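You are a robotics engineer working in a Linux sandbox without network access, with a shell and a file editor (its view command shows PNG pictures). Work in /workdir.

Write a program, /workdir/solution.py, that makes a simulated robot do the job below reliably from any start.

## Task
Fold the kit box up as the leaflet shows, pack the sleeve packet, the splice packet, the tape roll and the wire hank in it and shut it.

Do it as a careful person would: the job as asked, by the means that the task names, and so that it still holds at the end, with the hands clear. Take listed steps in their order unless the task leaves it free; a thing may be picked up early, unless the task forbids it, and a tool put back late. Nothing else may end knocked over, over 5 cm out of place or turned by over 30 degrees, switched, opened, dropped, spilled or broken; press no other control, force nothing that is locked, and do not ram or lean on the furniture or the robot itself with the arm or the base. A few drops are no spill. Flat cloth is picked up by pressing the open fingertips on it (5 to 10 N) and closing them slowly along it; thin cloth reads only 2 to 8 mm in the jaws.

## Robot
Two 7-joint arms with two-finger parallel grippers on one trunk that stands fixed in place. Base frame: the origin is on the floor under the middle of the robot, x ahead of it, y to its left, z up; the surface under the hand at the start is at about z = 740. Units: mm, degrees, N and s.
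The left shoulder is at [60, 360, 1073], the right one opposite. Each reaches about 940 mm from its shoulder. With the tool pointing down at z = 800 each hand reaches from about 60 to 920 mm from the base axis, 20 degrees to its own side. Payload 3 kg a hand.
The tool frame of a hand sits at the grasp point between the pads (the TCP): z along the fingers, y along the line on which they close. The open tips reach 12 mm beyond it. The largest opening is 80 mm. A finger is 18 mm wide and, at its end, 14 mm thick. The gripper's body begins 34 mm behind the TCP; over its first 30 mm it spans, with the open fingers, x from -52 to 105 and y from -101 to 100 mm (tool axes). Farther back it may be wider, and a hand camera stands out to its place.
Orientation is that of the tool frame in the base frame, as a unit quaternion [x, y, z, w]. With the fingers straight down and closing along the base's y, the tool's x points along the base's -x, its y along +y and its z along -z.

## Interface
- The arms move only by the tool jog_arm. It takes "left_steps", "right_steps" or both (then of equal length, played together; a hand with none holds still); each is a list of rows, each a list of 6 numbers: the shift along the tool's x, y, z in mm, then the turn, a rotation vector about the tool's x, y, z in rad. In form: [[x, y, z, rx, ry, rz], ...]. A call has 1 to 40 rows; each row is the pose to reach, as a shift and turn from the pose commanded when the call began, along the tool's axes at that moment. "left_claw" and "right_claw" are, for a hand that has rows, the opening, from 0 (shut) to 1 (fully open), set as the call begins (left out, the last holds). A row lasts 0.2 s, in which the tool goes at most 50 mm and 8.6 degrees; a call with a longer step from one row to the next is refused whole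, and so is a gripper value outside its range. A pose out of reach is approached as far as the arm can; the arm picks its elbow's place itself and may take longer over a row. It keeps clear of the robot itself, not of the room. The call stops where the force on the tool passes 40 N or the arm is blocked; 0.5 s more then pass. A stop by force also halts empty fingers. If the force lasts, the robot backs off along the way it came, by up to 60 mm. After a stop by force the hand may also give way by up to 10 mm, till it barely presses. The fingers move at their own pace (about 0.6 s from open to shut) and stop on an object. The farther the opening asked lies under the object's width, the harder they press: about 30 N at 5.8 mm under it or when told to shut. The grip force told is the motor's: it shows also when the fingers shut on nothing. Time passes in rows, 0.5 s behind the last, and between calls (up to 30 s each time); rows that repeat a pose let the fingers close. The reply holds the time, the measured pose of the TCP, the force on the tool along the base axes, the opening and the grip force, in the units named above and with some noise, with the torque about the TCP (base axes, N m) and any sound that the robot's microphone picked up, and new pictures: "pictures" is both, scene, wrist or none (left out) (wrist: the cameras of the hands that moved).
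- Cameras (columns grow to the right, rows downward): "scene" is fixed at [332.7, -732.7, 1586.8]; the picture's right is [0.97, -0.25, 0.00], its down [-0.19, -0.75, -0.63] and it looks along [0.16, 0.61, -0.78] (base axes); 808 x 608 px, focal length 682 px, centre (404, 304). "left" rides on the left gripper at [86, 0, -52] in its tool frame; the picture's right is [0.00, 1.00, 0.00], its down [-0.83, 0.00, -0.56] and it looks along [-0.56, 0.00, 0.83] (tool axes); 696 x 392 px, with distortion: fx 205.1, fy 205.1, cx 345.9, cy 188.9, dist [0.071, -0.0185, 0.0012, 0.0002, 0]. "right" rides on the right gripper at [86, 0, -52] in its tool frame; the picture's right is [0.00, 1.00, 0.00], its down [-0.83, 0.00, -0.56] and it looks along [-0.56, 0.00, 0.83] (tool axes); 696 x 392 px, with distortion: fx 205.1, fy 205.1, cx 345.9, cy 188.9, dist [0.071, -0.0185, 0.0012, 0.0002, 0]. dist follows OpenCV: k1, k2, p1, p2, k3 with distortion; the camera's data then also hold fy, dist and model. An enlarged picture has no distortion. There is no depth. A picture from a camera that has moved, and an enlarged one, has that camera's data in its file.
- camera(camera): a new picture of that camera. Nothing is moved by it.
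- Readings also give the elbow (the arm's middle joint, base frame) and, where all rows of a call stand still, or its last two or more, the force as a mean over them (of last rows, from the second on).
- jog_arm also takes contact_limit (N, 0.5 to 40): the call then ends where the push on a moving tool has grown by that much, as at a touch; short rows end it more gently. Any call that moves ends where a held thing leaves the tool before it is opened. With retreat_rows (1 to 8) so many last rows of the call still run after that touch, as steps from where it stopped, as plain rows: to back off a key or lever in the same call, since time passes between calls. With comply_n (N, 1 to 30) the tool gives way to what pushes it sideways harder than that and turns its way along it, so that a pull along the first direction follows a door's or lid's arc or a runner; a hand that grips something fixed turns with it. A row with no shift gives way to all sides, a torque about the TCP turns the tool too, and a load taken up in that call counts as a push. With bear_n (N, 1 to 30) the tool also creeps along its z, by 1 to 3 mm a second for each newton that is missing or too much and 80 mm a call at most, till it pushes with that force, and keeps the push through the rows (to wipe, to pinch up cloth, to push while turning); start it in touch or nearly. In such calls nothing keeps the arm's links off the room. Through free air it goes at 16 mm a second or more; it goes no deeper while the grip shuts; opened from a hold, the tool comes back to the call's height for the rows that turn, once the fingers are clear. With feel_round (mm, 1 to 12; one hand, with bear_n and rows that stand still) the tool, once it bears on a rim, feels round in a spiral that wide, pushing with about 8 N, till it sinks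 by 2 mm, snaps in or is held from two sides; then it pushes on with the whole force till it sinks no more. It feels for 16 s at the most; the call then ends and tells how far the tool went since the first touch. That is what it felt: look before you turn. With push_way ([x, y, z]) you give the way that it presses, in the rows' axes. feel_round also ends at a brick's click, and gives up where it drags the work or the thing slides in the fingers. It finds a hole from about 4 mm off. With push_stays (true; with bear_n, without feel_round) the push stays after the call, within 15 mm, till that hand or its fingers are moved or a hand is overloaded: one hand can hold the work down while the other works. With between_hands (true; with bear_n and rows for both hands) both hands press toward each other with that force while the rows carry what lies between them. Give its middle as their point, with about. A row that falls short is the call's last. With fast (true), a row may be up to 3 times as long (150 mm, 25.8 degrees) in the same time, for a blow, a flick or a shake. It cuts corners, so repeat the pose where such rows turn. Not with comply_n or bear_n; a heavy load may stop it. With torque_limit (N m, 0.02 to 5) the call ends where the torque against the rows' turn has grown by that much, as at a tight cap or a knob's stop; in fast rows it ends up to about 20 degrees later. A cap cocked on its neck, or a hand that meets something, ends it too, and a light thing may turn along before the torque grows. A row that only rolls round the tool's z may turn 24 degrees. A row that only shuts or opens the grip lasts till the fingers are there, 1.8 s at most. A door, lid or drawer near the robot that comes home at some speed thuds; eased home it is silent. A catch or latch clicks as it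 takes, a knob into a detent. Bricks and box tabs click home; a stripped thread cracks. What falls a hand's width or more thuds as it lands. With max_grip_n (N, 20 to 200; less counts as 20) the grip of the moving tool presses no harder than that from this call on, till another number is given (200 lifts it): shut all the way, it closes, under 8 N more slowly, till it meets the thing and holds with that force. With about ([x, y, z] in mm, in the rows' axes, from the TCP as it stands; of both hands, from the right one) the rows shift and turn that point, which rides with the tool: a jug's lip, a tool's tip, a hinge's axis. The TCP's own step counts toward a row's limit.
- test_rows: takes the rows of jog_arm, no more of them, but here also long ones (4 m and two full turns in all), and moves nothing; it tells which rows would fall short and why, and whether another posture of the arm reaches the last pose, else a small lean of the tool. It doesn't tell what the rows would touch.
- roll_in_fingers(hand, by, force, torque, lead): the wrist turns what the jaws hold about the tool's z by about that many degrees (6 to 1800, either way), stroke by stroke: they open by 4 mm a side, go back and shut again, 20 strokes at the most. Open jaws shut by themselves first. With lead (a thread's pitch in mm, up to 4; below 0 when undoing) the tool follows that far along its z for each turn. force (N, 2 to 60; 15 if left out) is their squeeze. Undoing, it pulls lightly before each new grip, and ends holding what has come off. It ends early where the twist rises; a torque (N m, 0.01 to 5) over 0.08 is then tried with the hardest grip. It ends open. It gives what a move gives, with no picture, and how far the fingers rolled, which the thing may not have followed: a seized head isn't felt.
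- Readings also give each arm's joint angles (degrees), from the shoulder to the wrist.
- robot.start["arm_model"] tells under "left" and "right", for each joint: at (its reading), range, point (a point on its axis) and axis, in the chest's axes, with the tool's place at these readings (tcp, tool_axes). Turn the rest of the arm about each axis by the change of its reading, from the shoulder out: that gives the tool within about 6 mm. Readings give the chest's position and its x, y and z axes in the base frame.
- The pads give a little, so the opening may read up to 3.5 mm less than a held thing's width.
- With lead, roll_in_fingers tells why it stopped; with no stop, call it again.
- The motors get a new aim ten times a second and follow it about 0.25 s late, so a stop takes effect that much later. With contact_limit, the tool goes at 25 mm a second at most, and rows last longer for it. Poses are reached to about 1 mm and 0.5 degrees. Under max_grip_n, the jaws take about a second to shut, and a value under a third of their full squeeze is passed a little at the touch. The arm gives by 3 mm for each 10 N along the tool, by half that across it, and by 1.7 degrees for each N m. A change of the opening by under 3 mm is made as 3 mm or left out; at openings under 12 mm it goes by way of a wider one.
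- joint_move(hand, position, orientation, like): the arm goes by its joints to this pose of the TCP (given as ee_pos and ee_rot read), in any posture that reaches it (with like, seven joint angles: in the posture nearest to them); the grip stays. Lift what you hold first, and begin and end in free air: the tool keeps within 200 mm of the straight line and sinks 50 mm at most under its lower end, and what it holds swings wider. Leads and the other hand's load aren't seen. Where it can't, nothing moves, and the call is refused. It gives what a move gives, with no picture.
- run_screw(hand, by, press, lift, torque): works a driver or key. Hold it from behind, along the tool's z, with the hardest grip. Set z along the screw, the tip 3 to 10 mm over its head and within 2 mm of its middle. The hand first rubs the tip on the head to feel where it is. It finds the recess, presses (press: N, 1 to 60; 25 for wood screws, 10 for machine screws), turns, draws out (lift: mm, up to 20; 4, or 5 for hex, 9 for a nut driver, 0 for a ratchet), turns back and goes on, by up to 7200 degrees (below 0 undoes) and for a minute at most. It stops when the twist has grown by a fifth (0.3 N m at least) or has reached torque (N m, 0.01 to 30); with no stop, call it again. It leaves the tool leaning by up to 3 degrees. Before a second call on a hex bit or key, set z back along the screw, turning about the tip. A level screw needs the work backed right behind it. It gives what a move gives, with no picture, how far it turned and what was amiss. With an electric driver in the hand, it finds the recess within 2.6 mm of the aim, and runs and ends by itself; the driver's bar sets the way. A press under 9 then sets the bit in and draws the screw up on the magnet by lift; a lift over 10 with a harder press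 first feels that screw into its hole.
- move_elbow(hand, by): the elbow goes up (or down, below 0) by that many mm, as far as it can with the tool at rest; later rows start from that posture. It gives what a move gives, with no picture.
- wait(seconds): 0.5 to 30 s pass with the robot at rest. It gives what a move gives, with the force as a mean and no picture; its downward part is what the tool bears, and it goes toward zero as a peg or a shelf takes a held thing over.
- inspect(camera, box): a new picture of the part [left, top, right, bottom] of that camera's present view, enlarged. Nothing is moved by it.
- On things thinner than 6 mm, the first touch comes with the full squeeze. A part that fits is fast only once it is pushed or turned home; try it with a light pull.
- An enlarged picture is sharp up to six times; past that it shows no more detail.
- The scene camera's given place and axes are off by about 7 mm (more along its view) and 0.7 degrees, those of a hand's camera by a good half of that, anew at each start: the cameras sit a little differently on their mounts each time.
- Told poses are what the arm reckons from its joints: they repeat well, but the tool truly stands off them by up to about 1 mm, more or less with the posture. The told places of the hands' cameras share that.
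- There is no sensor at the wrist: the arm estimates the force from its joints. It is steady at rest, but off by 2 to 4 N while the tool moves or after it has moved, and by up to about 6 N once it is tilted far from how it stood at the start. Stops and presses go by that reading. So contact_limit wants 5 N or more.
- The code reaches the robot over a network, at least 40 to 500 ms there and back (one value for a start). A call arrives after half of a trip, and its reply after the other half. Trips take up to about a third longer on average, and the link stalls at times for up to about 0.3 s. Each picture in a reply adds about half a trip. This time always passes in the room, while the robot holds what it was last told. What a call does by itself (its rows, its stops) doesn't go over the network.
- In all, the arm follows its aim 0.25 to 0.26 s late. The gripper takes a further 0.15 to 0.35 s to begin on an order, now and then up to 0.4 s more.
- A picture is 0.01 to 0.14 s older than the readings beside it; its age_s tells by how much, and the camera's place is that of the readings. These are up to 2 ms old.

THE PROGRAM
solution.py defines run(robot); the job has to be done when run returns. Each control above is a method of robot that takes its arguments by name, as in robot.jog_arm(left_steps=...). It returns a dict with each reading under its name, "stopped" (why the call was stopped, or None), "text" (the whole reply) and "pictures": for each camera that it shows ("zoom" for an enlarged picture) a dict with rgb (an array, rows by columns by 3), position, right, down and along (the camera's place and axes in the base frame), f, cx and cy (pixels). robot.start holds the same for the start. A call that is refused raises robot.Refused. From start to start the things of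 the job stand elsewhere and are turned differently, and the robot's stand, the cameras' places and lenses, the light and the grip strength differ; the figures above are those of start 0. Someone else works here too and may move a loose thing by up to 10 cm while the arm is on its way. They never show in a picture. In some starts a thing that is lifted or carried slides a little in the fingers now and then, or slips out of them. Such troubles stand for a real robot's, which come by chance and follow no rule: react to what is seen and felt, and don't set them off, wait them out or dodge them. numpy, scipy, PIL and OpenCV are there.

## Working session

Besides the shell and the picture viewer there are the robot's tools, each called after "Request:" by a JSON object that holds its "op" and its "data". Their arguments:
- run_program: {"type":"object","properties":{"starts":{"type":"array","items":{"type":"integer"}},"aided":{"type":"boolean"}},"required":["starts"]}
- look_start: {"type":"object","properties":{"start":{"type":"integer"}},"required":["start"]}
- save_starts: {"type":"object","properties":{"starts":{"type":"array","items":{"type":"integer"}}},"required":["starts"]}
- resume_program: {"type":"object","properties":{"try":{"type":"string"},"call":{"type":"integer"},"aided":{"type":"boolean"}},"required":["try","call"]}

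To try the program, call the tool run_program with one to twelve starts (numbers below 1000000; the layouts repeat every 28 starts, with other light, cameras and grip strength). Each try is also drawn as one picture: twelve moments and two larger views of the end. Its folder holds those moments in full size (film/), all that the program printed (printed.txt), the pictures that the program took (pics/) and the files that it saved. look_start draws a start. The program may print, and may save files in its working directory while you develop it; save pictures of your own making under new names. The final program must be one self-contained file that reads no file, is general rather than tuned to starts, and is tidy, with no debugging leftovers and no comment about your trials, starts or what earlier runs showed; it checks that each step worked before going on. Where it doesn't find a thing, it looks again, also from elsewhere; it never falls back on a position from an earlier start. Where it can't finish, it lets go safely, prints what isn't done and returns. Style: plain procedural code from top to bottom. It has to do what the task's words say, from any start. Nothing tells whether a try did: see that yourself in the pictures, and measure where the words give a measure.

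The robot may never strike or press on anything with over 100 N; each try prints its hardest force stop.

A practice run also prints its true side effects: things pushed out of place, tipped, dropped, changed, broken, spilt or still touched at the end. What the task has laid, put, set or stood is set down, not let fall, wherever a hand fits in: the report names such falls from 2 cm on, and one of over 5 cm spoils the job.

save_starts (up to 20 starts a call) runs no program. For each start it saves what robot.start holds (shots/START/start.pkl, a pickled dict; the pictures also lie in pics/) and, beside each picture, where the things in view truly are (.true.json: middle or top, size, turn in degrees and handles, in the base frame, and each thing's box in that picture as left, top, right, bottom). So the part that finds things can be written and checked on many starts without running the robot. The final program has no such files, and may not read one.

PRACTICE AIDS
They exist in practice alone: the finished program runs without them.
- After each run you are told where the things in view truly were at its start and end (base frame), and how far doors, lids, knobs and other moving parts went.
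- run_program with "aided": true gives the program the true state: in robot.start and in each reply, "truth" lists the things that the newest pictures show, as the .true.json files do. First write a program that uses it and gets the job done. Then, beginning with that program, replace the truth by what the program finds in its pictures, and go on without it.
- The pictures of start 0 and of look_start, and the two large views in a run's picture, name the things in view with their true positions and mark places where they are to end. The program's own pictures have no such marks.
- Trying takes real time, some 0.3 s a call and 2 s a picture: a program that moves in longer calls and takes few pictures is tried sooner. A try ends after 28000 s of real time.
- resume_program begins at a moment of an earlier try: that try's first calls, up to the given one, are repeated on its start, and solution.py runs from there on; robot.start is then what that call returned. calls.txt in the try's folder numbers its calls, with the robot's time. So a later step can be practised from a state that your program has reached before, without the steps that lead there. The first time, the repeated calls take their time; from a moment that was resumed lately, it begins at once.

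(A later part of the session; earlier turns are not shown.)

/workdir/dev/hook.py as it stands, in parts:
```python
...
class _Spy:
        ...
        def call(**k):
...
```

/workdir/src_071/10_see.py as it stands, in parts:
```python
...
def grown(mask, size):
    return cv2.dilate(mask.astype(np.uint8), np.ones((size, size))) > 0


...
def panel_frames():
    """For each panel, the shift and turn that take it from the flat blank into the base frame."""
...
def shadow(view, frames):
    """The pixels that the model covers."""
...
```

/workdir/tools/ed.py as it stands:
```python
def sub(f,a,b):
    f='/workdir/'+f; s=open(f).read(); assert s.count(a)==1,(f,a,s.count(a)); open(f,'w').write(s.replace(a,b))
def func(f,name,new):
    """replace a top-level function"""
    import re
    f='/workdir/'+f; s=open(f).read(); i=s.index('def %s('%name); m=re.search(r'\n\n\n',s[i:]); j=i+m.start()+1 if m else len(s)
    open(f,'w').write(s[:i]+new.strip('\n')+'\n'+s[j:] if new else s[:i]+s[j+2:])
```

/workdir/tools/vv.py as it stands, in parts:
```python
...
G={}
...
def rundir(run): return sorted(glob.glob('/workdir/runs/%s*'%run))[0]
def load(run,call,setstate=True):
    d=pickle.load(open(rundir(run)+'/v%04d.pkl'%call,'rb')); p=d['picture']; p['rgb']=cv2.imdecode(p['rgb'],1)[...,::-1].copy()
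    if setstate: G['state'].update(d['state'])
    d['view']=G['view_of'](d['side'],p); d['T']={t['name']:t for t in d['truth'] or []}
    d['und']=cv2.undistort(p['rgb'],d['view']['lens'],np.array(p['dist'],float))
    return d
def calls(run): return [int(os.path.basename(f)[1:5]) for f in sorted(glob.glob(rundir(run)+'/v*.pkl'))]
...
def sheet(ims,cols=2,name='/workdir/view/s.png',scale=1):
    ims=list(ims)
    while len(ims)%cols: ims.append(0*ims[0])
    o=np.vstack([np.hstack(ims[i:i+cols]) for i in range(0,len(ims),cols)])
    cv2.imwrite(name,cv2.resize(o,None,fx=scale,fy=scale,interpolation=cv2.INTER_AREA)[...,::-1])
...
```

```bash
cd /workdir; sed -n '5,41p;113,230p;311,387p' src/10_see.py
```

```text
def view_of(side, picture):
    """A hand camera's picture without distortion, sorted into colours."""
    lens = np.array([[picture['f'], 0, picture['cx']], [0, picture.get('fy', picture['f']), picture['cy']], [0, 0, 1.0]])
    view = dict(side=side, picture=picture, lens=lens, position=np.array(picture['position'], float),
                axes=np.array([picture['right'], picture['down'], picture['along']], float).T)
    rgb = cv2.undistort(picture['rgb'].astype(np.float32), lens, np.array(picture.get('dist', np.zeros(5)), float))
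    red, green, blue = cv2.split(cv2.GaussianBlur(rgb, (0, 0), 0.7) + 8)
    cast = state['cast'][side]
    a, b = np.log(red / green) - cast[0], np.log(blue / green) - cast[1]
    # Bright card drives the red channel to its limit; what is cut off there is told by the blue.
    a = np.where(red > 252, np.maximum(a, np.clip(-0.7 * b, 0, 0.2)), a)
    from_edge = on_table(view, np.argwhere(green)[:, ::-1], 0)[:, 0].reshape(green.shape) - state['edge']
    white = (abs(a) < 0.1) & (abs(b) < 0.12) & (a - b < 0.15) & (green > 85) | (green > 240) & (blue > 240)
    table = (a < -0.07) & (b < 0.03) & (green > 9) & (green < 255) | white & (abs(from_edge) < 18)
    _, labels, stats, _ = cv2.connectedComponentsWithStats(table.astype(np.uint8))
    return dict(view, hue=np.dstack([a, b]), warm=rgb[..., 0] * np.exp(-cast[0]) - rgb[..., 1], light=green, vivid=-a - b,
                from_edge=from_edge, white=white, table=table, bare=table & (stats[labels, cv2.CC_STAT_AREA] > 2000),
                card=(a > 0.05) & (b < -0.07) & (a + b > -0.4) & (a + b < 0.2) & (red > 35) & ~white,
                red=(a > 0.3) & (a + b > 0.25) & (red > 45),
                yellow=(a > -0.08) & (a + b < -0.5) & (red > 45),
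                blue=(b > 0.2) & (b - a > 0.5) & (blue > 40))


def balance(view):
    """Learn a camera's colour cast from the card, which is the warmest large thing before the robot."""
    pixels, _ = project(view, np.array([[(x, y, TABLE) for x in range(380, 760, 10) for y in range(-350, 350, 10)]]))
    hues = sample(view['hue'], pixels)[sample(view['light'], pixels) > 20]
    warmth = hues @ [1, -1]
    a, b = np.median(hues[warmth >= np.percentile(warmth, 80)], 0)
    blue = (b + 0.24) / 2
    state['cast'][view['side']] += [a + 0.7 * (b - blue), blue]


def snapshot(hand):
    side = side_of(hand)
    return view_of(side, state['robot'].camera(camera=side)['pictures'][side])

def fold(name):
    return state['model'][name][0]


def expect(folds):
    state['model'].update({name: np.array(degrees, float, ndmin=1) for name, degrees in folds.items()})


def panel_frames():
    """For each panel, the shift and turn that take it from the flat blank into the base frame."""
    frames = {None: box_frame()}
    for name, part in PANELS.items():
        shift, turn = frames[part['parent']]
        bend = rot(part['axis'], part['sense'] * fold(name))
        frames[name] = shift + turn @ (part['hinge'] - bend @ part['hinge']), turn @ bend
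    return frames


def shadow(view, frames):
    """The pixels that the model covers."""
    covered = np.zeros(view['warm'].shape, np.uint8)
    for name, part in PANELS.items():
        shift, turn = frames[name]
        points = np.r_[part['corners'], part['rim']]
        pixels, ahead = project(view, np.r_[points, points + [0, 0, 3]] @ turn.T + shift)
        if ahead.any():
            cv2.fillConvexPoly(covered, cv2.convexHull(np.round(pixels[ahead] * 8).astype(np.int32)), 1, shift=3)
    return covered


def overlap(views):
    """How many pixels under the model show card, and how many show the bare table."""
    frames = panel_frames()
    masks = [shadow(view, frames) > 0 for view in views]
    return [sum(np.count_nonzero(view[colour] & mask) for view, mask in zip(views, masks)) for colour in ('card', 'bare')]


def match_outline(view, reach):
    """Points of the model's outline, each with the pixel close by at which card gives way to table."""
    frames = panel_frames()
    covered = shadow(view, frames)
    found = []
    for index, (name, part) in enumerate(PANELS.items()):
        shift, turn = frames[name]
        rim = part['rim']
        middle = np.broadcast_to(part['corners'].mean(0), rim.shape)
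        (under, over, further, inside), ahead = project(view, np.array([rim, rim + [0, 0, 3], rim + part['ways'], middle]) @ turn.T + shift)
        normal = (further - under)[:, ::-1] * [1, -1]
        normal *= np.sign((normal * (under - inside)).sum(1, keepdims=True)) / (np.linalg.norm(normal, axis=1, keepdims=True) + 1e-9)
        upper = (normal * (over - under)).sum(1, keepdims=True) > 0
        found.append(np.c_[np.full(len(rim), index), rim + upper * [0, 0, 3], np.where(upper, over, under), normal][ahead.all(0)])
    found = np.vstack(found + [np.zeros(8)])
    found = found[sample(covered, found[:, None, 4:6] + np.array([[2.0], [4.0]]) * found[:, None, 6:]).max(1) < 0.5]
    if not len(found):
        return found
    offsets = np.arange(-reach - 2.5, reach + 2.6, 0.5)
    lines = found[:, None, 4:6] + offsets[:, None] * found[:, None, 6:]
    warm = sample(view['warm'], lines)
    step = (sample(view['card'], lines)[:, :-10] > 0.5) * (sample(view['table'], lines)[:, 10:] > 0.5) * (warm[:, 3:-7] - warm[:, 7:-3])
    best = step.argmax(1)
    ramp = np.take_along_axis(warm, best[:, None] + np.arange(11), 1)
    share = (ramp - ramp[:, -1:]) / np.maximum(ramp[:, :1] - ramp[:, -1:], 1)
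    found[:, 4:6] += (offsets[best] + 0.5 * share.sum(1) - 0.25)[:, None] * found[:, 6:]
    return found[step.max(1) > 4]


def fit_box(views, free, reaches=(12, 6, 3, 3)):
    """Fit the free parts of the model (each with its likely error) to the outline in the views.

    Gives the number of outline points that agree with the result."""
    model = state['model']
    start = np.concatenate([model[name] for name in free])
    spread = np.concatenate([np.broadcast_to(free[name], model[name].shape) for name in free]).astype(float)
    cuts = np.cumsum([len(model[name]) for name in free])[:-1]

    def misfit(change, matches):
        model.update(zip(free, np.split(start + change * spread, cuts)))
        frames = panel_frames()
        shifts, turns = (np.array([frames[name][i] for name in PANELS]) for i in (0, 1))
        errors = [0.5 * change]
        for view, found in zip(views, matches):
            part = found[:, 0].astype(int)
            pixels = project(view, np.einsum('nij,nj->ni', turns[part], found[:, 1:4]) + shifts[part])[0]
            errors.append(((pixels - found[:, 4:6]) * found[:, 6:]).sum(1) + model[view['side']][6])
        return np.concatenate(errors)

    change = np.zeros(len(start))
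    for reach in reaches:
        matches = [match_outline(view, reach) for view in views]
        change = least_squares(misfit, change, args=(matches,), bounds=(-3, 3), loss='cauchy', f_scale=reach / 4, max_nfev=12).x
        errors = misfit(change, matches)[len(start):]
    return int((abs(errors) < 1).sum())


def contrast(views, name):
    """How much darker an upright panel is just inside its rim than just outside."""
    part = PANELS[name]
    shift, turn = panel_frames()[name]
    inward = (part['corners'].mean(0) - part['rim']) / 10
    points = (np.array([part['rim'] - inward, part['rim'] + inward]) + [0, 0, 1.5]) @ turn.T + shift
    return sum(np.subtract(*np.log1p(sample(view['light'], project(view, points)[0]))).clip(-0.5, 0.5).sum() for view in views)


def scan(choices, score):
    """Of all combinations of the given values, keep the one for which the model scores best."""
    combinations = [dict(zip(choices, values)) for values in itertools.product(*choices.values())]
    scores = []
    for combination in combinations:
        expect(combination)
        scores.append(score())
    expect(combinations[int(np.argmax(scores))])


# ---------------------------------------------------------------- the table from above

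CELL = 5.0
PLAN = np.stack(np.meshgrid(np.arange(100, 1150, CELL), np.arange(-850, 850, CELL), indexing='ij'), -1)

def solid(length, width, low, high, rounded=False):
    if rounded:
        turns = np.radians(np.arange(7.5, 360, 15))
        plan = np.c_[np.sign(np.cos(turns)) * (length - width) + width * np.cos(turns), width * np.sin(turns)] / 2
    else:
        plan = np.array(both_sides((length, -width), (length, width))) / 2
    return np.array([(x, y, z) for x, y in plan for z in (low, high)])


# In the order of packing. Each lies lengthwise along X at its spot, which leaves the fingers room.
THINGS = {
    'tape roll': dict(colour='red', length=54, width=54, spot=(49, 14), shape=solid(54, 54, 0, 19, True)),
    'splice packet': dict(colour='blue', length=70, width=48, spot=(-42, 14), shape=solid(70, 48, 0, 21)),
    'sleeve packet': dict(colour='yellow', length=100, width=40, spot=(10, -37), shape=solid(100, 40, 0, 20)),
    'wire hank': dict(colour='wire', length=108, width=40, spot=(10, 67),
                      shape=np.r_[solid(103, 31, 4, 16, True), solid(22, 40, 2, 19)])}
BEARINGS = np.array(cos_sin(np.arange(0, 360, 15)))


def patches(view, colour):
    """The outlines of the patches of one colour that lie on the table or on the card."""
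    if colour == 'wire':
        # The wire is a stronger green than the table and has a white band, unlike the floor and the table's edge.
        green = view['table'] & (view['from_edge'] > 3)
        excess = green * (view['vivid'] - np.percentile(np.r_[view['vivid'][green], 0], 40))
        seen = excess > 0.38
        white = view['white'] & (view['from_edge'] > 14) & grown(seen, 41)
        band = white & ~view['table']
        masks = [seen | white, (excess > 0.7) | band | seen & grown(band, 13)]
    else:
        # A highlight bleaches the colour, so whatever is neither table nor box is tried as well.
        seen = view[colour]
        masks = [seen, seen | ~view['table'] & (view['light'] > 70) & ~grown(shadow(view, panel_frames()), 9)]
    for mask in masks:
        _, labels, stats, _ = cv2.connectedComponentsWithStats(grown(mask, 4).astype(np.uint8))
        for label in np.flatnonzero(stats[1:, cv2.CC_STAT_AREA] > 120) + 1:
            patch = labels == label
            banded = colour != 'wire' or 0.04 < view['white'][patch].mean() < 0.6
            if banded and seen[patch].mean() > 0.03 and (view['table'] | view['card'])[grown(patch, 9) & ~patch].mean() > 0.5:
                yield cv2.convexHull(np.argwhere(patch & mask)[:, ::-1].astype(np.float32))[:, 0]


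def sightings(view, name):
    """Each place (x, y, turn) where the thing's shape fits a patch of its colour, after the misfit in mm."""
    thing = THINGS[name]
    for outline in patches(view, thing['colour']):
        (x, y), (length, width), yaw = cv2.minAreaRect(on_table(view, outline, 12)[:, :2].astype(np.float32))
        if not (state['edge'] - 20 < x < state['edge'] + 650 and abs(y) < 800 and 0.6 < max(length, width) / thing['length'] < 2):
            continue

        def misfit(place):
            pixels = project(view, thing['shape'] @ rot('z', place[2]).T + [place[0], place[1], TABLE + ground(place)])[0]
            return (pixels @ BEARINGS).max(0) - (outline @ BEARINGS).max(0)

        fit = min((least_squares(misfit, [x, y, start], max_nfev=20) for start in (yaw, yaw + 90)), key=lambda f: f.cost)
        distance = np.linalg.norm(view['position'] - [x, y, TABLE])
        error = np.sqrt(np.mean(fit.fun ** 2)) * distance / view['lens'][0, 0]
        if error < 3 + distance / 200:
            yield error + distance / 150, fit.x


def find_thing(views, name):
    found = [sighting for view in views for sighting in sightings(view, name)]
    if found:
        state['things'][name] = min(found, key=lambda sighting: sighting[0])[1]
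    return bool(found)


def local(points, place):
    """Points of the base frame as seen from a place (x, y, turn) on the table."""
    return (points - [place[0], place[1], TABLE]) @ rot('z', place[2])


def ground(place):
    """The height of what a thing at this place lies on: the table or the card."""
    x, y, _ = local(np.array([place[0], place[1], TABLE]), state['model']['place'])
    return 3 if abs(x) < 92 and -97 < y * state['mirror'] < 333 else 0
```

```bash
cd /workdir; sed -n '1,/^def look(/p' src/20_look.py; sed -n '/^def calibrate/,/^def free_hand/p;/^def lay_out/,$p' src/20_look.py; cat src/50_pack.py src/90_run.py
```

```text
# ---------------------------------------------------------------- looking

def posed(x, y, height, yaw=0):
    """A pose of the base frame with the fingertips that high over the table."""
    return np.array([x, y, TABLE + height + 12]), rot('z', yaw) @ DOWN


def overview(turn):
    """Pictures of the whole table, from other places at each turn."""
    views = []
    for x, y, height, yaw in ((375 + 50 * turn, 270 - 30 * turn, 350, 0), (560 - 40 * turn, 460, 320, 80)):
        move({'left': [posed(x, y, height, -yaw)] * 2, 'right': [posed(x, -y, height, yaw)] * 2}, jaws={'left': 80, 'right': 80})
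        views += [snapshot(side) for side in SIDES]
    return views


def survey():
    """Find the blank, the table's edge, the leaflet, the bin and the things."""
    for turn in range(3):
        views = overview(turn)
        for view in views[:2]:
            balance(view)
        views = [view_of(view['side'], view['picture']) for view in views]
        if find_blank(views) and find_edge(views) and find_leaflet(views):
            views = [view_of(view['side'], view['picture']) for view in views]
            for name in THINGS:
                find_thing(views, name)
            find_bin(views)
            if len(state['things']) == len(THINGS) or turn == 2:
                return
    raise RuntimeError('the blank, the table or the leaflet was not found')


LOW = {FRONT: (-130, 150), BACK: (190, 150)}
HIGH = {FRONT: (-170, 300), BACK: (300, 300)}


def look(*scans, spots=LOW, either=({},)):
def calibrate():
    """Learn how the hands' cameras sit on their mounts, from the flat blank seen with the hands turned."""
    views = []
    for x, apart, height, yaw in ((-50, 150, 110, -40), (-20, 140, 210, 0), (0, 130, 130, 85)):
        move({hand: [at((x, 70 + e * apart, height), rot('z', -e * yaw) @ DOWN)] * 3 for hand, e in END.items()}, jaws={FRONT: 80, BACK: 80})
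        views += [snapshot(hand) for hand in END]
    mount = (5, 5, 6, 0.5, 0.5, 0.5, 0.2)
    fit_box(views, {'place': (20, 20, 5), 'left': mount, 'right': mount}, (16, 8, 4, 3))
    if min(len(match_outline(view, 1)) for view in views) < 40:
        raise RuntimeError('the pictures of the blank do not agree')


# ---------------------------------------------------------------- picking and placing

def hand_points(opening):
    """Corners of the fingers, the gripper's body, its camera and the wrist, in the tool frame."""
    blocks = [((-9, 9), (opening / 2, opening / 2 + FINGER), (0, 12)), ((-9, 9), (-opening / 2, -opening / 2 - FINGER), (0, 12)),
              ((-25, 25), (-101, -50, 0, 50, 101), (-34, -105)), ((70, 108), (-15, 15), (-37, -75)),
              ((-52,), (-15, 15), (-42, -80)), ((-40, 40), (-88, 45), (-110, -145)), ((-65, 65), (-65, 65), (-170, -290))]
    return np.array([(x, y, z) for xs, ys, zs in blocks for x in xs for y in ys for z in zs], float)


def is_free(points, name):
    """Whether these points keep off the leaflet, the bin, the box and the other things."""
    x, y, z = local(points, state['leaflet']).T
    hits = (abs(y) < 225) & (z < 280) & (x > 0.7 * z - 15)
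    hits |= (sample(state['bin'], ((points[:, :2] - PLAN[0, 0]) / CELL).clip(0, np.array(PLAN.shape[:2]) - 1)[None, :, ::-1])[0] < 15) & (z < 150)
    if fold('front wall') > 45:
        x, y, z = local(points, state['model']['place']).T
        y = y * state['mirror']
        between_walls = (abs(x) < 83) & ((y > -85) & (y < 89) | (y > 103) & (y < 325))
        hits |= (abs(x) < 100) & (y > -105) & (y < 365) & (z < 57) & ~between_walls
    for other, place in state['things'].items():
        x, y, z = local(points, place).T
        hits |= (other != name) & (abs(x) < THINGS[other]['length'] / 2 + 5) & (abs(y) < THINGS[other]['width'] / 2 + 5) & (z < 26)
    return not hits.any()


def can_reach(side, pose):
    out = pose[0] - 210 * pose[1][:, 2] - [60, 360 * OUTWARD[side], 1073]
    flat = out - pose[1][:, 2] * (out @ pose[1][:, 2])
    twist = OUTWARD[side] * (yaw_of(pose[1]) - np.degrees(np.arctan2(out[1], out[0])))
    return 215 < np.linalg.norm(out - 88 * flat / np.linalg.norm(flat)) < 703 and -185 < twist < 105


def backed_off(pose, by):
    return pose[0] - by * pose[1][:, 2], pose[1]


def grasp_at(name, place, half, skew, nod, roll, shift, narrower):
    """The pose and the opening for one way to take a thing."""
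    thing = THINGS[name]
    opening = min(80, (thing['width'] + 18 * abs(cos_sin(skew)[1])) / cos_sin(skew)[0] + 34 - narrower)
    height = max(9, 2 + (opening / 2 + FINGER) * abs(cos_sin(roll)[1]) + 9 * abs(cos_sin(nod)[1]))
    turn = rot('z', place[2] + half + skew) @ rot('y', nod) @ rot('x', roll) @ DOWN
    point = rot('z', place[2]) @ [shift, 0, 0] + [place[0], place[1], TABLE + ground(place) + height]
    return (point - turn @ TIP, turn), opening


def has_room(side, pose, opening, name):
    """Whether the arm reaches a pose beside a thing, and the hand touches nothing else on its way there."""
    if not can_reach(side, pose):
        return False
    points = np.vstack([hand_points(opening) @ pose[1].T + backed_off(pose, by)[0] for by in (0, 75)])
    return points[:, 2].min() > TABLE + 1 and is_free(points, name)


def awkwardness(way):
    return np.abs(way[1:]) @ [1, 0.8, 2, 0.5, 0.3]


def choose_grasp(name, side, place, most=70):
    """The plainest way to take a thing for which there is room."""
    thing = THINGS[name]
    is_round = thing['length'] == thing['width']
    ways = [(half, skew, nod, roll, shift, narrower)
            for half in (np.arange(0, 360, 20) - place[2] if is_round else (0, 180))
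            for skew in ((0,) if is_round else (0, -12, 12, -25, 25, -38, 38))
            for nod in (0, -10, 10, -20, 20, -30, 30) for roll in (0, -10, 10)
            for shift in ((0, -25, 25) if thing['colour'] == 'yellow' else (0,)) for narrower in (0, 14)]
    for way in sorted(ways, key=lambda way: awkwardness(way) + abs(wrap(place[2] + way[0])) / 30):
        if awkwardness(way) <= most and has_room(side, *grasp_at(name, place, *way), name):
            return way
    return None


def footprint(name, place, margin=0):
    """Points all over the patch of table that a thing covers at a place, and that far around it."""
    long, wide = (THINGS[name][size] / 2 + margin for size in ('length', 'width'))
    points = [(x, y, 10) for x in np.linspace(-long, long, 7) for y in np.linspace(-wide, wide, 5)]
    return points @ rot('z', place[2]).T + [place[0], place[1], TABLE]


def may_lie(name, place, margin):
    x, y, _ = footprint(name, place, 25).T
    return x.min() > state['edge'] and state['ends'][0] < y.min() and y.max() < state['ends'][1] and is_free(footprint(name, place, margin), name)


def travel(side, pose, height, **options):
    """Go to a pose at this height, passing in front of the leaflet."""
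    lane = state['leaflet'][0] - 210 * abs(cos_sin(state['leaflet'][2])[1]) - 90
    stops = [(np.array([min(p[0], lane), p[1], TABLE + height + 12]), turn) for p, turn in (aim(side), pose)]
    beside = pose[0][1] - state['leaflet'][1], aim(side)[0][1] - state['leaflet'][1]
    if min(beside) > 340 or max(beside) < -340:
        stops = [(np.array([p[0], p[1], TABLE + height + 12]), turn) for p, turn in (aim(side), pose)]
    halfway = (stops[0][0] + stops[1][0]) / 2, rot('z', np.mean([yaw_of(turn) for _, turn in stops])) @ DOWN
    move({side: [stops[0], halfway, stops[1], pose, pose]}, **options)


def stand_by(side):
    travel(side, posed(420, 400 * OUTWARD[side], 250), 250, jaws={side: 80})
    spread_elbow(side)


def choose_drag(name, side, place):
    """Where the shut fingers start and end to slide a thing that there is no room to take to where there is."""
    drags = []
    for bearing in range(0, 360, 30):
        spot = place + 70 * rot('z', bearing)[:, 0]
        way = may_lie(name, spot, 10) and may_lie(name, (place + spot) / 2, 0) and choose_grasp(name, side, spot)
        for yaw, nod, roll in itertools.product(range(-90, 91, 15), (0, -12, -25), (0, -15, 15)) if way else ():
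            turn = rot('y', nod) @ rot('x', roll) @ rot('z', yaw) @ DOWN
            poses = [([x, y, TABLE + 18] - turn @ TIP, turn) for x, y, _ in (place, spot)]
            if all(has_room(side, pose, 0, name) for pose in poses):
                drags.append((2 * awkwardness(way) - nod + abs(roll) + abs(yaw) / 10, poses))
    if not drags:
        raise RuntimeError(f'there is no room to take the {name}')
    return min(drags, key=lambda drag: drag[0])[1]


def drag_clear(name, side, start, end):
    move({side: [backed_off(start, 20)] * 3}, mm=10, jaws={side: 0})
    move({side: [start]}, mm=2, contact_limit=6)
    height = aim(side)[0][2] - start[0][2]
    if height < 14:
        move({side: [raised(start, height - 2)] * 2 + [raised(end, height - 2)]}, mm=18)
        state['things'][name] += 0.9 * (end[0] - start[0])
    move({side: [backed_off(aim(side), 75)]}, mm=15)


def take(name, side, pose, opening):
    move({side: [backed_off(pose, 28)]}, mm=15, jaws={side: opening})
    if not move({side: [pose]}, mm=5, contact_limit=10):
        move({side: still(side, 1)}, jaws={side: 0}, max_grip_n=20)
        if holds(side, name):
            state['load'] = side
            lift(side, by=30, mm=10)
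            return True
    move({side: still(side) + [backed_off(pose, 75)]}, mm=20, jaws={side: opening})
    return False


def look_closely(name, side, over):
    """A highlight may hide a thing from one spot, so others close by are tried as well."""
    for shift in ((0, 0, 0), (-60, 60, 25), (-60, -60, 25)):
        pose = over[0] + shift, over[1]
        if not any(shift) or has_room(side, pose, 80, name):
            move({side: [pose] * 2}, jaws={side: 80})
            if find_thing([snapshot(side)], name):
                move({side: [over] * 2})
                sync(side)
                return True
    return False


def pick(name):
    """Take a thing up after a close look. Gives the hand, and whether it holds the thing squarely."""
    misses = 0
    for _ in range(12):
        if name not in state['things']:
            if misses > 2:
                break
            find_thing(overview(misses), name)
            misses += 1
            continue
        place = state['things'][name]
        side = 'left' if place[1] > state['model']['place'][1] else 'right'
        way = choose_grasp(name, side, place)
        plan = grasp_at(name, place, *way) if way else choose_drag(name, side, place)
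        over = backed_off(plan[0], 75)
        if np.linalg.norm(row(aim(side), over) * [1, 1, 1, 80, 80, 80]) > 60:
            travel(side, over, 130, jaws={side: 80})
        if not look_closely(name, side, over):
            del state['things'][name]
            continue
        seen = state['things'][name]
        seen[2] = place[2] + wrap(seen[2] - place[2], 180) * (THINGS[name]['length'] != THINGS[name]['width'])
        if np.abs(seen - place).max() > 6:
            continue
        if not way:
            drag_clear(name, side, *plan)
        elif take(name, side, *grasp_at(name, seen, *way)):
            return side, not any(way[2:4])
    raise RuntimeError(f'the {name} was not found or not gripped')


def holds(side, name):
    return -9 < reading(side, 'gripper_width') - THINGS[name]['width'] < 5


def set_down(side, name, pose):
    """Lower a held thing until it stands."""
    if not holds(side, name):
        state['load'] = None
        raise RuntimeError(f'the {name} has slipped out of the jaws')
    move({side: [raised(pose, -1)]}, mm=5, contact_limit=7)
    if aim(side)[0][2] > pose[0][2] + 24:
        raise RuntimeError(f'the {name} met something on its way down')


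def release(side):
    move({side: still(side, 3) + [raised(aim(side), 70)]}, mm=14, jaws={side: min(80, reading(side, 'gripper_width') + 8)})
    state['load'] = None


def in_the_way(points, target):
    """Whether any of the points lies where the blank passes or the fingers work."""
    start = state['model']['place']
    for share in np.linspace(0, 1, 9):
        x, y, _ = (local(points, start + share * (target - start)) * [1, state['mirror'], 1]).T
        if ((abs(x) < 145) & (y > -160) & (y < 330) | (abs(x) < 90) & (y > -248) & (y < 413)).any():
            return True
    return bool(((abs(x) < 185) & (abs(y) < 110) | (abs(x) < 155) & (y > -235) & (y < 400) | (abs(x) < 40) & (y > -325) & (y < 500)).any())


def put_aside(side, name, target):
    """Set the held thing down at the nearest free spot that is easy to reach."""
    spots = [np.array([x, OUTWARD[side] * y, 0.0]) for x in range(340, 830, 15) for y in range(200, 640, 15)]
    for spot in sorted(spots, key=lambda spot: np.linalg.norm(spot[:2] - aim(side)[0][:2])):
        clear = may_lie(name, spot, 30) and not in_the_way(footprint(name, spot, 14), target)
        if clear and all(choose_grasp(name, side, spot + [off, off * OUTWARD[side], 0], 0) for off in (-7, 7)):
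            pose = posed(spot[0], spot[1], 9)
            travel(side, raised(pose, 30), 85 if fold('front wall') > 45 else 45, mm=30)
            set_down(side, name, pose)
            release(side)
            state['things'][name] = spot
            return
    raise RuntimeError(f'there is no free spot for the {name}')


# ---------------------------------------------------------------- trying again and letting go

def free_hand(side):
def lay_out():
    survey()
    target = work_place()
    for _ in range(12):
        for name, place in list(state['things'].items()):
            if in_the_way(footprint(name, place), target):
                attempt(shift_thing, name, target)
                break
        else:
            if (abs(state['model']['place'] - target) > (8, 20, 2.5)).any():
                attempt(carry_blank, target)
            elif attempt(calibrate):
                return
        move({side: [posed(target[0] - 60, target[1] + 80 * state['mirror'] + dy, 300)] * 2
              for side, dy in zip(SIDES, (230, -230))}, jaws={'left': 80, 'right': 80})
        views = [snapshot(side) for side in SIDES]
        if not find_blank(views):
            survey()
        for name in THINGS:
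            find_thing(views, name)
    raise RuntimeError('the blank could not be laid square and clear')


# ---------------------------------------------------------------- packing

def in_tray(name):
    if name not in state['things']:
        return False
    x, y, _ = state['things'][name]
    return bool(abs(local(np.array([x, y, TABLE]), state['model']['place'])).max() < 85)


def pack_thing(name):
    side, square = pick(name)
    if square:
        pose = at((*THINGS[name]['spot'], 12.5), DOWN)
        travel(side, raised(pose, 62), 80, mm=30)
        set_down(side, name, pose)
        release(side)
        state['things'][name] = np.r_[pose[0][:2], state['model']['place'][2]]
    else:
        put_aside(side, name, state['model']['place'])
    stand_by(side)


def pack():
    for _ in range(12):
        todo = [name for name in THINGS if not in_tray(name)]
        if not todo:
            return
        for side in SIDES:
            stand_by(side)
        if not attempt(pack_thing, todo[0]):
            state['things'].pop(todo[0], None)
            for side in SIDES:
                stand_by(side)
        views = look()
        for name in THINGS:
            find_thing(views, name)
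    raise RuntimeError('the ' + ' and the '.join(todo) + ' could not be packed')


def run(robot):
    state.update(robot=robot, reply=robot.start, aim={}, mirror=1, things={}, load=None, clicks=0, edge=0,
                 cast={side: np.zeros(2) for side in SIDES},
                 model={'place': np.zeros(3), 'left': np.zeros(7), 'right': np.zeros(7)})
    expect(dict.fromkeys(PANELS, 0))
    sync(*SIDES)
    steps = [(lay_out, 'laying the blank out'), (raise_sides, 'raising the side walls'), (turn_ears_in, 'turning the ears in'),
             (lock_front, 'locking the front wall'), (shape_lid, 'folding the back wall, the wings and the flap'),
             (pack, 'packing the things'), (shut_lid, 'shutting the lid')]
    for index, (step, _) in enumerate(steps):
        try:
            step()
        except (RuntimeError, robot.Refused) as trouble:
            print(f"Stopped, as {trouble}. Not done: {', '.join(what for _, what in steps[index:])}.")
            let_go()
            return
    print('The kit box is folded, packed and shut.')
```

```bash
cd /workdir; python tools/vv.py c 074_start186/9 074_start186/12 ; ls runs/074_start186/v*.pkl | head -12 | xargs -n1 basename | tr '\n' ' '; grep -c "sleeve packet MISS" runs/074_start186/log.txt; grep "splice" runs/074_start186/log.txt | cut -c10-60 | head
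```

```text
v0002.pkl v0003.pkl v0005.pkl v0006.pkl v0009.pkl v0012.pkl v0014.pkl v0015.pkl v0017.pkl v0018.pkl v0021.pkl v0024.pkl 44
find_thing  splice packet [670 -428 104] 
find_thing  splice packet [677 -431 109] 
find_thing  splice packet MISS 
find_thing  splice packet [657 -413 109] 
find_thing  splice packet [657 -412 109] 
find_thing  splice packet [658 -413 109] 
find_thing  splice packet [657 -412 107] 
find_thing  splice packet [658 -413 108] 
find_thing  splice packet [658 -412 109] 
find_thing  splice packet [658 -413 108] 
```

View /workdir/view/s.png

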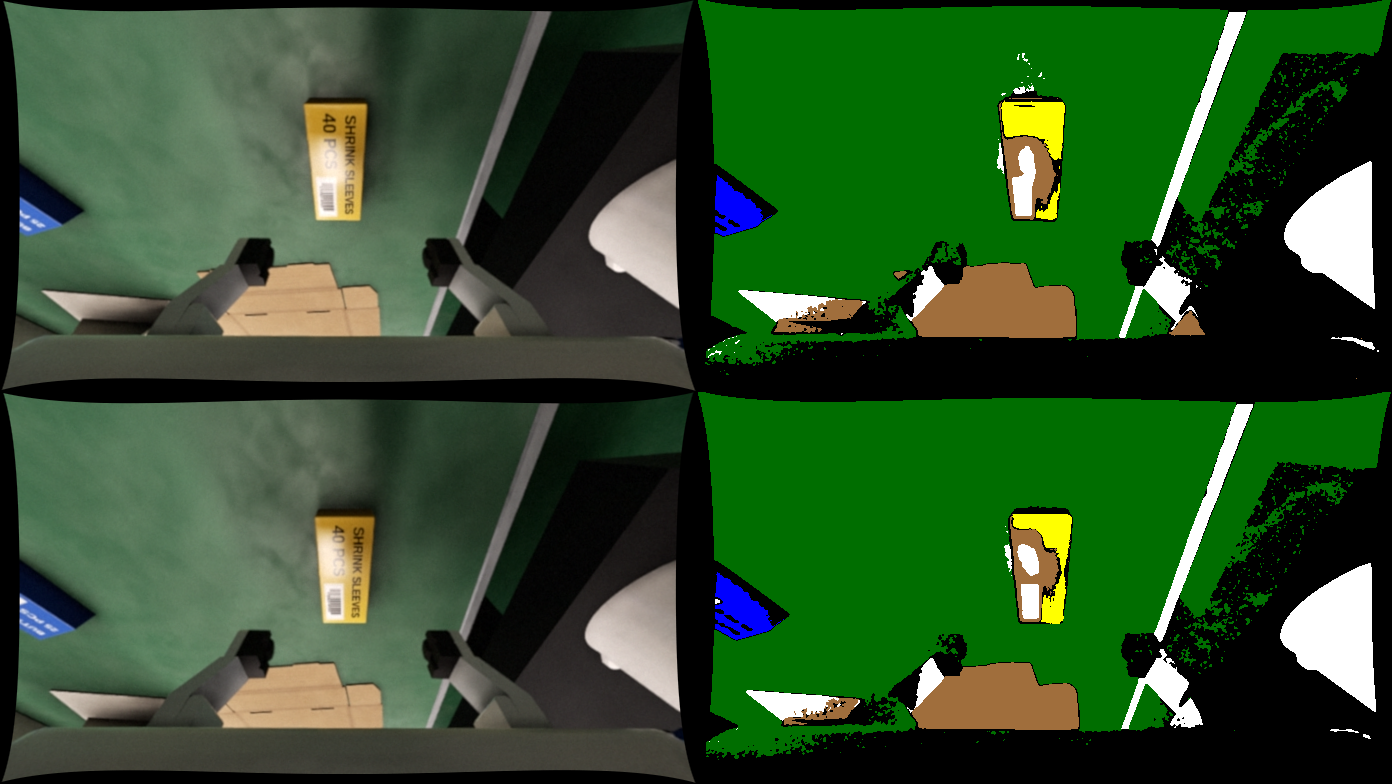

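```bash
cd /workdir; cat tools/th.py; cat tools/hk.py | head -30; nproc; ls runs/*/v*.pkl | wc -l
```

```text
"""how often the things are found in saved views: th.py RUN..."""
from vv import *
import collections
N=collections.Counter(); bad=[]
for run in sys.argv[1:]:
  for r in sorted(glob.glob('/workdir/runs/%s*'%run)):
    r=r[14:]; S=G['state']; cast={'left':np.zeros(2),'right':np.zeros(2)}; cs=calls(r); edge=load(r,cs[-1])['state']['edge']
    for c in cs:
        d=load(r,c); S['cast']=cast; S['edge']=edge; v=G['view_of'](d['side'],d['picture'])
        if c in(2,3): G['balance'](v); v=G['view_of'](d['side'],d['picture'])
        for n in G['THINGS']:
            t=d['T'].get(n); S['things']={}; f=G['find_thing']([v],n)
            if not t:
                if f: bad.append((r,c,n,'ghost'))
                continue
            dist=np.linalg.norm(v['position']-t['centre']); k='near' if dist<230 else 'far'
            N[n,k,f]+=1
            if f and np.linalg.norm(S['things'][n][:2]-t['centre'][:2])>(4 if k=='near' else 20): bad.append((r,c,n,(S['things'][n][:2]-t['centre'][:2]).round().tolist()))
            if not f and dist<185: bad.append((r,c,n,'miss'))
for n in G['THINGS']: print(n,{k:(N[n,k,True],N[n,k,False]) for k in('near','far')})
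print(*bad,sep='\n')
"""hank masks: hk.py run/call..."""
from vv import *
rows=[]
for a in sys.argv[1:]:
    r,c=a.split('/'); S=G['state']; cast={'left':np.zeros(2),'right':np.zeros(2)}; cs=calls(r); edge=load(r,cs[-1])['state']['edge']
    for k in (2,3):
        d=load(r,k); S['cast']=cast; S['edge']=edge; G['balance'](G['view_of'](d['side'],d['picture']))
    d=load(r,int(c)); S['cast']=cast; S['edge']=edge; v=G['view_of'](d['side'],d['picture'])
    t=d['T']['wire hank']; (u,w),_=G['project'](v,np.array(t['centre'],float)); u=int(np.clip(u,90,606)); w=int(np.clip(w,90,302))
    green=v['table']&(v['from_edge']>3); p=np.percentile(v['vivid'][green],40); seen=green&(v['vivid']>p+.38)
    rgb=cv2.undistort(d['picture']['rgb'],v['lens'],np.array(d['picture']['dist']))
    m=np.dstack([seen*100+(green&(v['vivid']>p+.7))*155,(v['white']&G['grown'](seen,41))*255,v['table']*80]).astype(np.uint8)
    vi=np.clip((v['vivid']-p)*255,0,255).astype(np.uint8); 
    S['things']={}; f=G['find_thing']([v],'wire hank')
    print(a,'p40 %.2f'%p,f and (S['things']['wire hank'][:2]-t['centre'][:2]).round(1), f and round(G['wrap'](S['things']['wire hank'][2]-t['yaw'],180)))
    print('   ',[(round(e,1),(p[:2]-t['centre'][:2]).round(1).tolist()) for e,p in G['sightings'](v,'wire hank')],[np.round(cv2.minAreaRect(G['on_table'](v,o,12)[:,:2].astype(np.float32))[1]).tolist() for o in G['patches'](v,'wire')])
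    rows.append(np.vstack([x[w-90:w+90,u-90:u+90] for x in (rgb,np.dstack([vi]*3),m)]))
cv2.imwrite('/workdir/view/s.png',cv2.resize(np.hstack(rows),None,fx=1.5,fy=1.5)[...,::-1])
2
2944
```

```bash
cd /workdir/tools; cat > cl.py <<'E'
"""close looks: misses and errors. cl.py [rebuild]"""
from vv import *
import collections,json
if len(sys.argv)>1 or not os.path.exists('/tmp/close.json'):
    L=[]
    for r in sorted(glob.glob('/workdir/runs/*')):
        r=r[14:]
        if r<'066' or not os.path.exists('/workdir/runs/%s/trace.txt'%r): continue
        T={int(l.split()[0]):l.split()[2] for l in open('/workdir/runs/%s/trace.txt'%r)}
        for c in calls(r):
            if T.get(c-1) in('look_closely','pick','travel'):
                d=pickle.load(open(rundir(r)+'/v%04d.pkl'%c,'rb')); th=d['state']['things']
                if th: L.append((r,c,min(th,key=lambda n:np.linalg.norm(th[n][:2]-(np.array(d['picture']['position'])+150*np.array(d['picture']['along']))[:2]))))
    json.dump(L,open('/tmp/close.json','w'))
E=collections.defaultdict(list); bad=[]
for r,c,n in json.load(open('/tmp/close.json')):
    if r=='074_start186' and c>100: continue
    d=load(r,c); S=G['state']; f=sorted(G['sightings'](d['view'],n),key=lambda s:s[0]); t=d['T'].get(n)
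    if not f: bad.append((r[:3]+r[9:],c,n[:4],'miss')); continue
    if t:
        e=G['rot']('z',t['yaw'])[:2,:2].T@(f[0][1][:2]-t['centre'][:2]); E[n].append([*e,G['wrap'](f[0][1][2]-t['yaw'],180)*(n!='tape roll'),f[0][0]])
        if abs(e).max()>4: bad.append((r[:3]+r[9:],c,n[:4],e.round().tolist()))
    elif f[0][0]>3: bad.append((r[:3]+r[9:],c,n[:4],'fit%.1f'%f[0][0]))
for n,e in E.items(): print(n,len(e),'max',np.abs(e).max(0).round(1),'med',np.median(np.abs(e),0).round(1))
print(bad)
E
python cl.py 1
python - <<'E'
from ed import *
f='src/10_see.py'
sub(f,'''        # A highlight bleaches the colour, so whatever is neither table nor box is tried as well.
        seen = view[colour]
        masks = [seen, seen | ~view['table'] & (view['light'] > 70) & ~grown(shadow(view, panel_frames()), 9)]
''','''        # A highlight bleaches the colour, so its pale shades, and whatever is neither table nor box, are tried as well.
        seen = view[colour]
        other = ~view['table'] & (view['light'] > 70) & ~grown(shadow(view, panel_frames()), 9)
        pale = view['hue'] @ dict(red=(1, 0.3), yellow=(0.5, -1), blue=(-0.5, 1))[colour] > 0.17
        masks = [seen, seen | other & pale, seen | other]
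''')
E
python cl.py
```

```text
tape roll 27 max [2.1 4.4 0.  2.6] med [0.8 1.2 0.  1.9]
splice packet 29 max [8.4 5.5 1.3 4.5] med [1.8 1.  0.5 2.2]
sleeve packet 29 max [3.1 4.3 0.6 3.3] med [0.9 1.1 0.3 2. ]
wire hank 41 max [9.6 5.5 2.7 3.1] med [1.7 0.8 0.6 2.4]
[('066113', 8, 'tape', [2.0, 4.0]), ('066113', 24, 'spli', [-4.0, -6.0]), ('066149', 36, 'wire', [-10.0, -5.0]), ('067114', 22, 'spli', [-8.0, -3.0]), ('067116', 411, 'spli', [-4.0, -0.0]), ('067119', 35, 'wire', [-5.0, -1.0]), ('06761', 391, 'spli', 'miss'), ('06761', 399, 'spli', 'miss'), ('06761', 407, 'spli', 'miss'), ('06761', 415, 'spli', 'miss'), ('06761', 437, 'spli', [2.0, 4.0]), ('06761', 455, 'slee', [-1.0, 4.0]), ('06861', 396, 'spli', 'miss'), ('06861', 401, 'spli', 'miss'), ('06961', 396, 'spli', 'miss'), ('06961', 401, 'spli', 'miss'), ('07061', 393, 'spli', 'miss'), ('07061', 398, 'spli', 'miss'), ('07061', 413, 'slee', 'miss'), ('07061', 418, 'slee', 'miss'), ('071120', 456, 'spli', [5.0, 0.0]), ('071154', 28, 'spli', [5.0, -1.0]), ('071154', 54, 'wire', [5.0, -2.0]), ('074184', 9, 'slee', 'fit3.0'), ('074184', 12, 'slee', 'miss'), ('074184', 489, 'spli', 'fit4.5'), ('074185', 9, 'spli', 'fit3.4'), ('074185', 25, 'wire', 'fit3.8'), ('074185', 457, 'spli', 'fit3.1'), ('074186', 9, 'slee', 'fit4.9'), ('074186', 12, 'slee', 'miss'), ('074186', 21, 'slee', 'fit4.9'), ('074186', 24, 'slee', 'miss'), ('074186', 33, 'slee', 'miss'), ('074186', 42, 'slee', 'miss'), ('074186', 51, 'wire', 'fit3.4'), ('074186', 67, 'slee', 'miss'), ('074186', 76, 'slee', 'miss'), ('074186', 85, 'slee', 'miss'), ('074186', 94, 'slee', 'miss'), ('074187', 438, 'spli', 'fit3.1'), ('074189', 432, 'spli', 'fit3.6')]
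tape roll 27 max [2.1 4.4 0.  2.5] med [0.8 1.1 0.  1.8]
splice packet 29 max [8.5 5.5 1.3 4.5] med [1.8 1.  0.5 2.2]
sleeve packet 31 max [3.1 4.3 0.7 2.7] med [0.9 1.1 0.3 2. ]
wire hank 41 max [9.6 5.5 2.7 3.1] med [1.7 0.8 0.6 2.4]
[('066113', 8, 'tape', [2.0, 4.0]), ('066113', 24, 'spli', [-4.0, -5.0]), ('066149', 36, 'wire', [-10.0, -5.0]), ('067114', 22, 'spli', [-8.0, -3.0]), ('067116', 411, 'spli', [-4.0, -0.0]), ('067119', 35, 'wire', [-5.0, -1.0]), ('06761', 391, 'spli', 'miss'), ('06761', 399, 'spli', 'miss'), ('06761', 407, 'spli', 'miss'), ('06761', 415, 'spli', 'miss'), ('06761', 437, 'spli', [2.0, 4.0]), ('06761', 455, 'slee', [-1.0, 4.0]), ('06861', 396, 'spli', 'miss'), ('06861', 401, 'spli', 'miss'), ('06961', 396, 'spli', 'miss'), ('06961', 401, 'spli', 'miss'), ('07061', 393, 'spli', 'miss'), ('07061', 398, 'spli', 'miss'), ('071120', 456, 'spli', [5.0, 0.0]), ('071154', 28, 'spli', [5.0, -1.0]), ('071154', 54, 'wire', [5.0, -2.0]), ('074184', 489, 'spli', 'fit4.5'), ('074185', 9, 'spli', 'fit3.4'), ('074185', 25, 'wire', 'fit3.8'), ('074185', 457, 'spli', 'fit3.1'), ('074186', 9, 'slee', 'fit4.9'), ('074186', 12, 'slee', 'miss'), ('074186', 21, 'slee', 'fit4.9'), ('074186', 24, 'slee', 'miss'), ('074186', 33, 'slee', 'miss'), ('074186', 42, 'slee', 'miss'), ('074186', 51, 'wire', 'fit3.4'), ('074186', 67, 'slee', 'miss'), ('074186', 76, 'slee', 'miss'), ('074186', 85, 'slee', 'miss'), ('074186', 94, 'slee', 'miss'), ('074187', 438, 'spli', 'fit3.0'), ('074189', 432, 'spli', 'fit3.6')]
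```

```bash
cd /workdir/tools; cat > mk.py <<'E'
"""outlines tried for a thing: mk.py name run/call..."""
from vv import *
n=[k for k in G['THINGS'] if k.startswith(sys.argv[1])][0]; ims=[]
for a in sys.argv[2:]:
    r,c=a.split('/'); d=load(r,int(c)); v=d['view']; S=G['state']; p=S['things'][n].copy(); im=d['und'].copy(); th=G['THINGS'][n]
    (u,w),_=G['project'](v,np.array([p[0],p[1],750.])); u=int(np.clip(u,90,606)); w=int(np.clip(w,90,302))
    im=cv2.resize(im,None,fx=2,fy=2)
    for o,col in zip([o for o in G['patches'](v,th['colour']) if np.linalg.norm(o.mean(0)-(u,w))<70],[(255,0,0),(0,255,255),(255,0,255),(255,255,255)]*3): cv2.polylines(im,[(o*2+1).astype(np.int32)],True,col)
    t=d['T'].get(n); q=np.r_[t['centre'][:2],t['yaw']] if t else p
    px=G['project'](v,th['shape']@G['rot']('z',q[2]).T+[q[0],q[1],740])[0]
    for x in px: cv2.circle(im,tuple((x*2+1).astype(int).tolist()),2,(0,0,0),-1)
    print(a,[(round(e,1),x.round().tolist()) for e,x in G['sightings'](v,n)],S['model'][v['side']].round(1))
    ims.append(im[2*w-180:2*w+180,2*u-140:2*u+140])
sheet(ims,cols=min(5,len(ims)))
E
python mk.py slee 074_start186/9 074_start186/12 074_start186/24; cp ../view/s.png /tmp/a.png; python mk.py spli 067_start61/391 074_start184/489 067_start114/22;  python -c "
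import cv2,numpy as np; cv2.imwrite('/workdir/view/s.png',np.vstack([cv2.imread('/tmp/a.png'),cv2.imread('/workdir/view/s.png')]))"; grep -h calibrate ../runs/07*/log.txt ../runs/06[67]*/log.txt | cut -c20- | sed 's/\[[^]]*\] //'
```

```text
074_start186/9 [(np.float64(4.9), [382.0, -438.0, 86.0])] [0. 0. 0. 0. 0. 0. 0.]
074_start186/12 [] [0. 0. 0. 0. 0. 0. 0.]
074_start186/24 [] [0. 0. 0. 0. 0. 0. 0.]
067_start61/391 [] [ 1.5  0.5  5.8  0.1  0.1 -0.4  0.6]
074_start184/489 [(np.float64(4.5), [624.0, -351.0, 29.0])] [ 4.3 -0.6  2.9  0.6  0.   0.1  0. ]
067_start114/22 [(np.float64(2.2), [470.0, -346.0, 38.0]), (np.float64(2.4), [470.0, -345.0, 38.0])] [0. 0. 0. 0. 0. 0. 0.]
[0.8, -2.2, -2.4, -0.1, 0.0, -0.5, -0.2] [-1.3, -3.1, -5.5, -0.1, 0.3, -0.1, -0.2] n818 d[-1 -1 -0]
[0.8, -0.3, -2.9, 0.2, 0.5, -0.2, 0.2] [-0.8, -0.4, 4.3, 0.2, -0.0, 0.0, 0.1] n740 d[0 1 -0]
[-2.3, 1.5, -4.4, 0.1, 0.2, 0.1, 0.1] [0.9, 1.5, 0.8, -0.0, 0.1, 0.2, -0.1] n748 d[1 -0 -0]
[0.5, -0.4, -3.8, -0.5, 0.0, -0.4, -0.0] [0.5, -2.4, 1.1, 0.0, 0.1, -0.2, -0.2] n808 d[-0 1 -0]
[1.6, 0.7, -2.2, 0.4, -0.2, 0.2, -0.2] [0.5, -1.8, 3.2, -0.5, 0.2, 0.3, -0.4] n792 d[1 0 -0]
[-1.6, 1.7, 6.3, -0.2, -0.1, -0.5, 0.0] [-2.4, 4.7, -8.2, -0.2, 0.1, -0.1, 0.1] n834 d[1 1 -0]
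[-1.6, 3.5, -2.9, 0.0, 0.3, 0.2, -0.0] [4.3, -0.6, 2.9, 0.6, 0.0, 0.1, 0.0] n787 
[-4.8, 1.1, -9.4, -0.1, 0.2, 0.3, 0.2] [2.7, -0.3, -0.2, -0.7, -0.0, 0.4, 0.2] n778 
[-5.8, 2.7, -2.6, 0.2, 0.3, 0.1, -0.1] [1.1, 0.7, 3.3, 0.1, -0.3, -0.2, -0.0] n808 
[1.0, 0.2, 0.3, 0.1, 0.4, -0.2, -0.0] [-3.6, -3.2, 12.3, -0.1, 0.2, -0.5, -0.1] n779 
[-0.3, -0.2, -3.3, 0.1, 0.3, -0.5, -0.1] [-4.5, 2.4, 9.2, -0.1, 0.4, -0.9, -0.2] n810 
[1.4, -2.7, 0.8, -0.0, 0.5, -0.4, -0.2] [-4.4, -2.5, 0.6, -0.0, -0.3, 0.7, 0.2] n743 d[1 0 0]
[1.9, 1.9, -1.0, -0.1, -0.1, -0.3, -0.0] [-0.4, -0.9, 1.5, -0.0, -0.1, 0.4, -0.2] n723 d[2 1 0]
[-1.0, -0.8, 3.7, 0.2, 0.0, -0.1, -0.2] [-3.3, -0.3, -0.1, 0.3, 0.6, -0.3, -0.3] n725 d[-0 0 -0]
[0.9, 2.7, -6.3, 0.5, 0.6, -0.1, 0.3] [1.0, 0.4, 6.2, 0.1, 0.1, -0.4, 0.6] n710 d[0 -0 0]
[-0.9, 0.9, 6.0, -0.1, -0.3, -0.6, -0.0] [1.8, 1.0, -2.8, 0.0, 0.0, -0.2, 0.0] n819 d[-1 -2 -0]
[-3.8, 0.2, -3.4, 0.1, 0.2, -0.7, 0.1] [-3.1, -7.6, 1.6, -0.3, -0.1, -0.4, 0.2] n755 d[-1 -0 -0]
[-0.4, -4.3, 0.3, -0.0, 0.5, 0.1, 0.1] [2.6, 1.2, 1.9, 0.2, -0.1, -0.3, -0.2] n786 d[-0 1 -0]
[-0.6, 4.1, -0.0, 0.3, 0.4, 0.3, -0.0] [4.0, -0.8, -2.2, 0.2, -0.5, 0.0, -0.0] n803 d[-0 1 0]
[0.7, 2.6, -6.2, 0.4, 0.7, -0.1, 0.4] [1.5, 0.5, 5.8, 0.1, 0.1, -0.4, 0.6] n738 d[0 -1 -0]
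```

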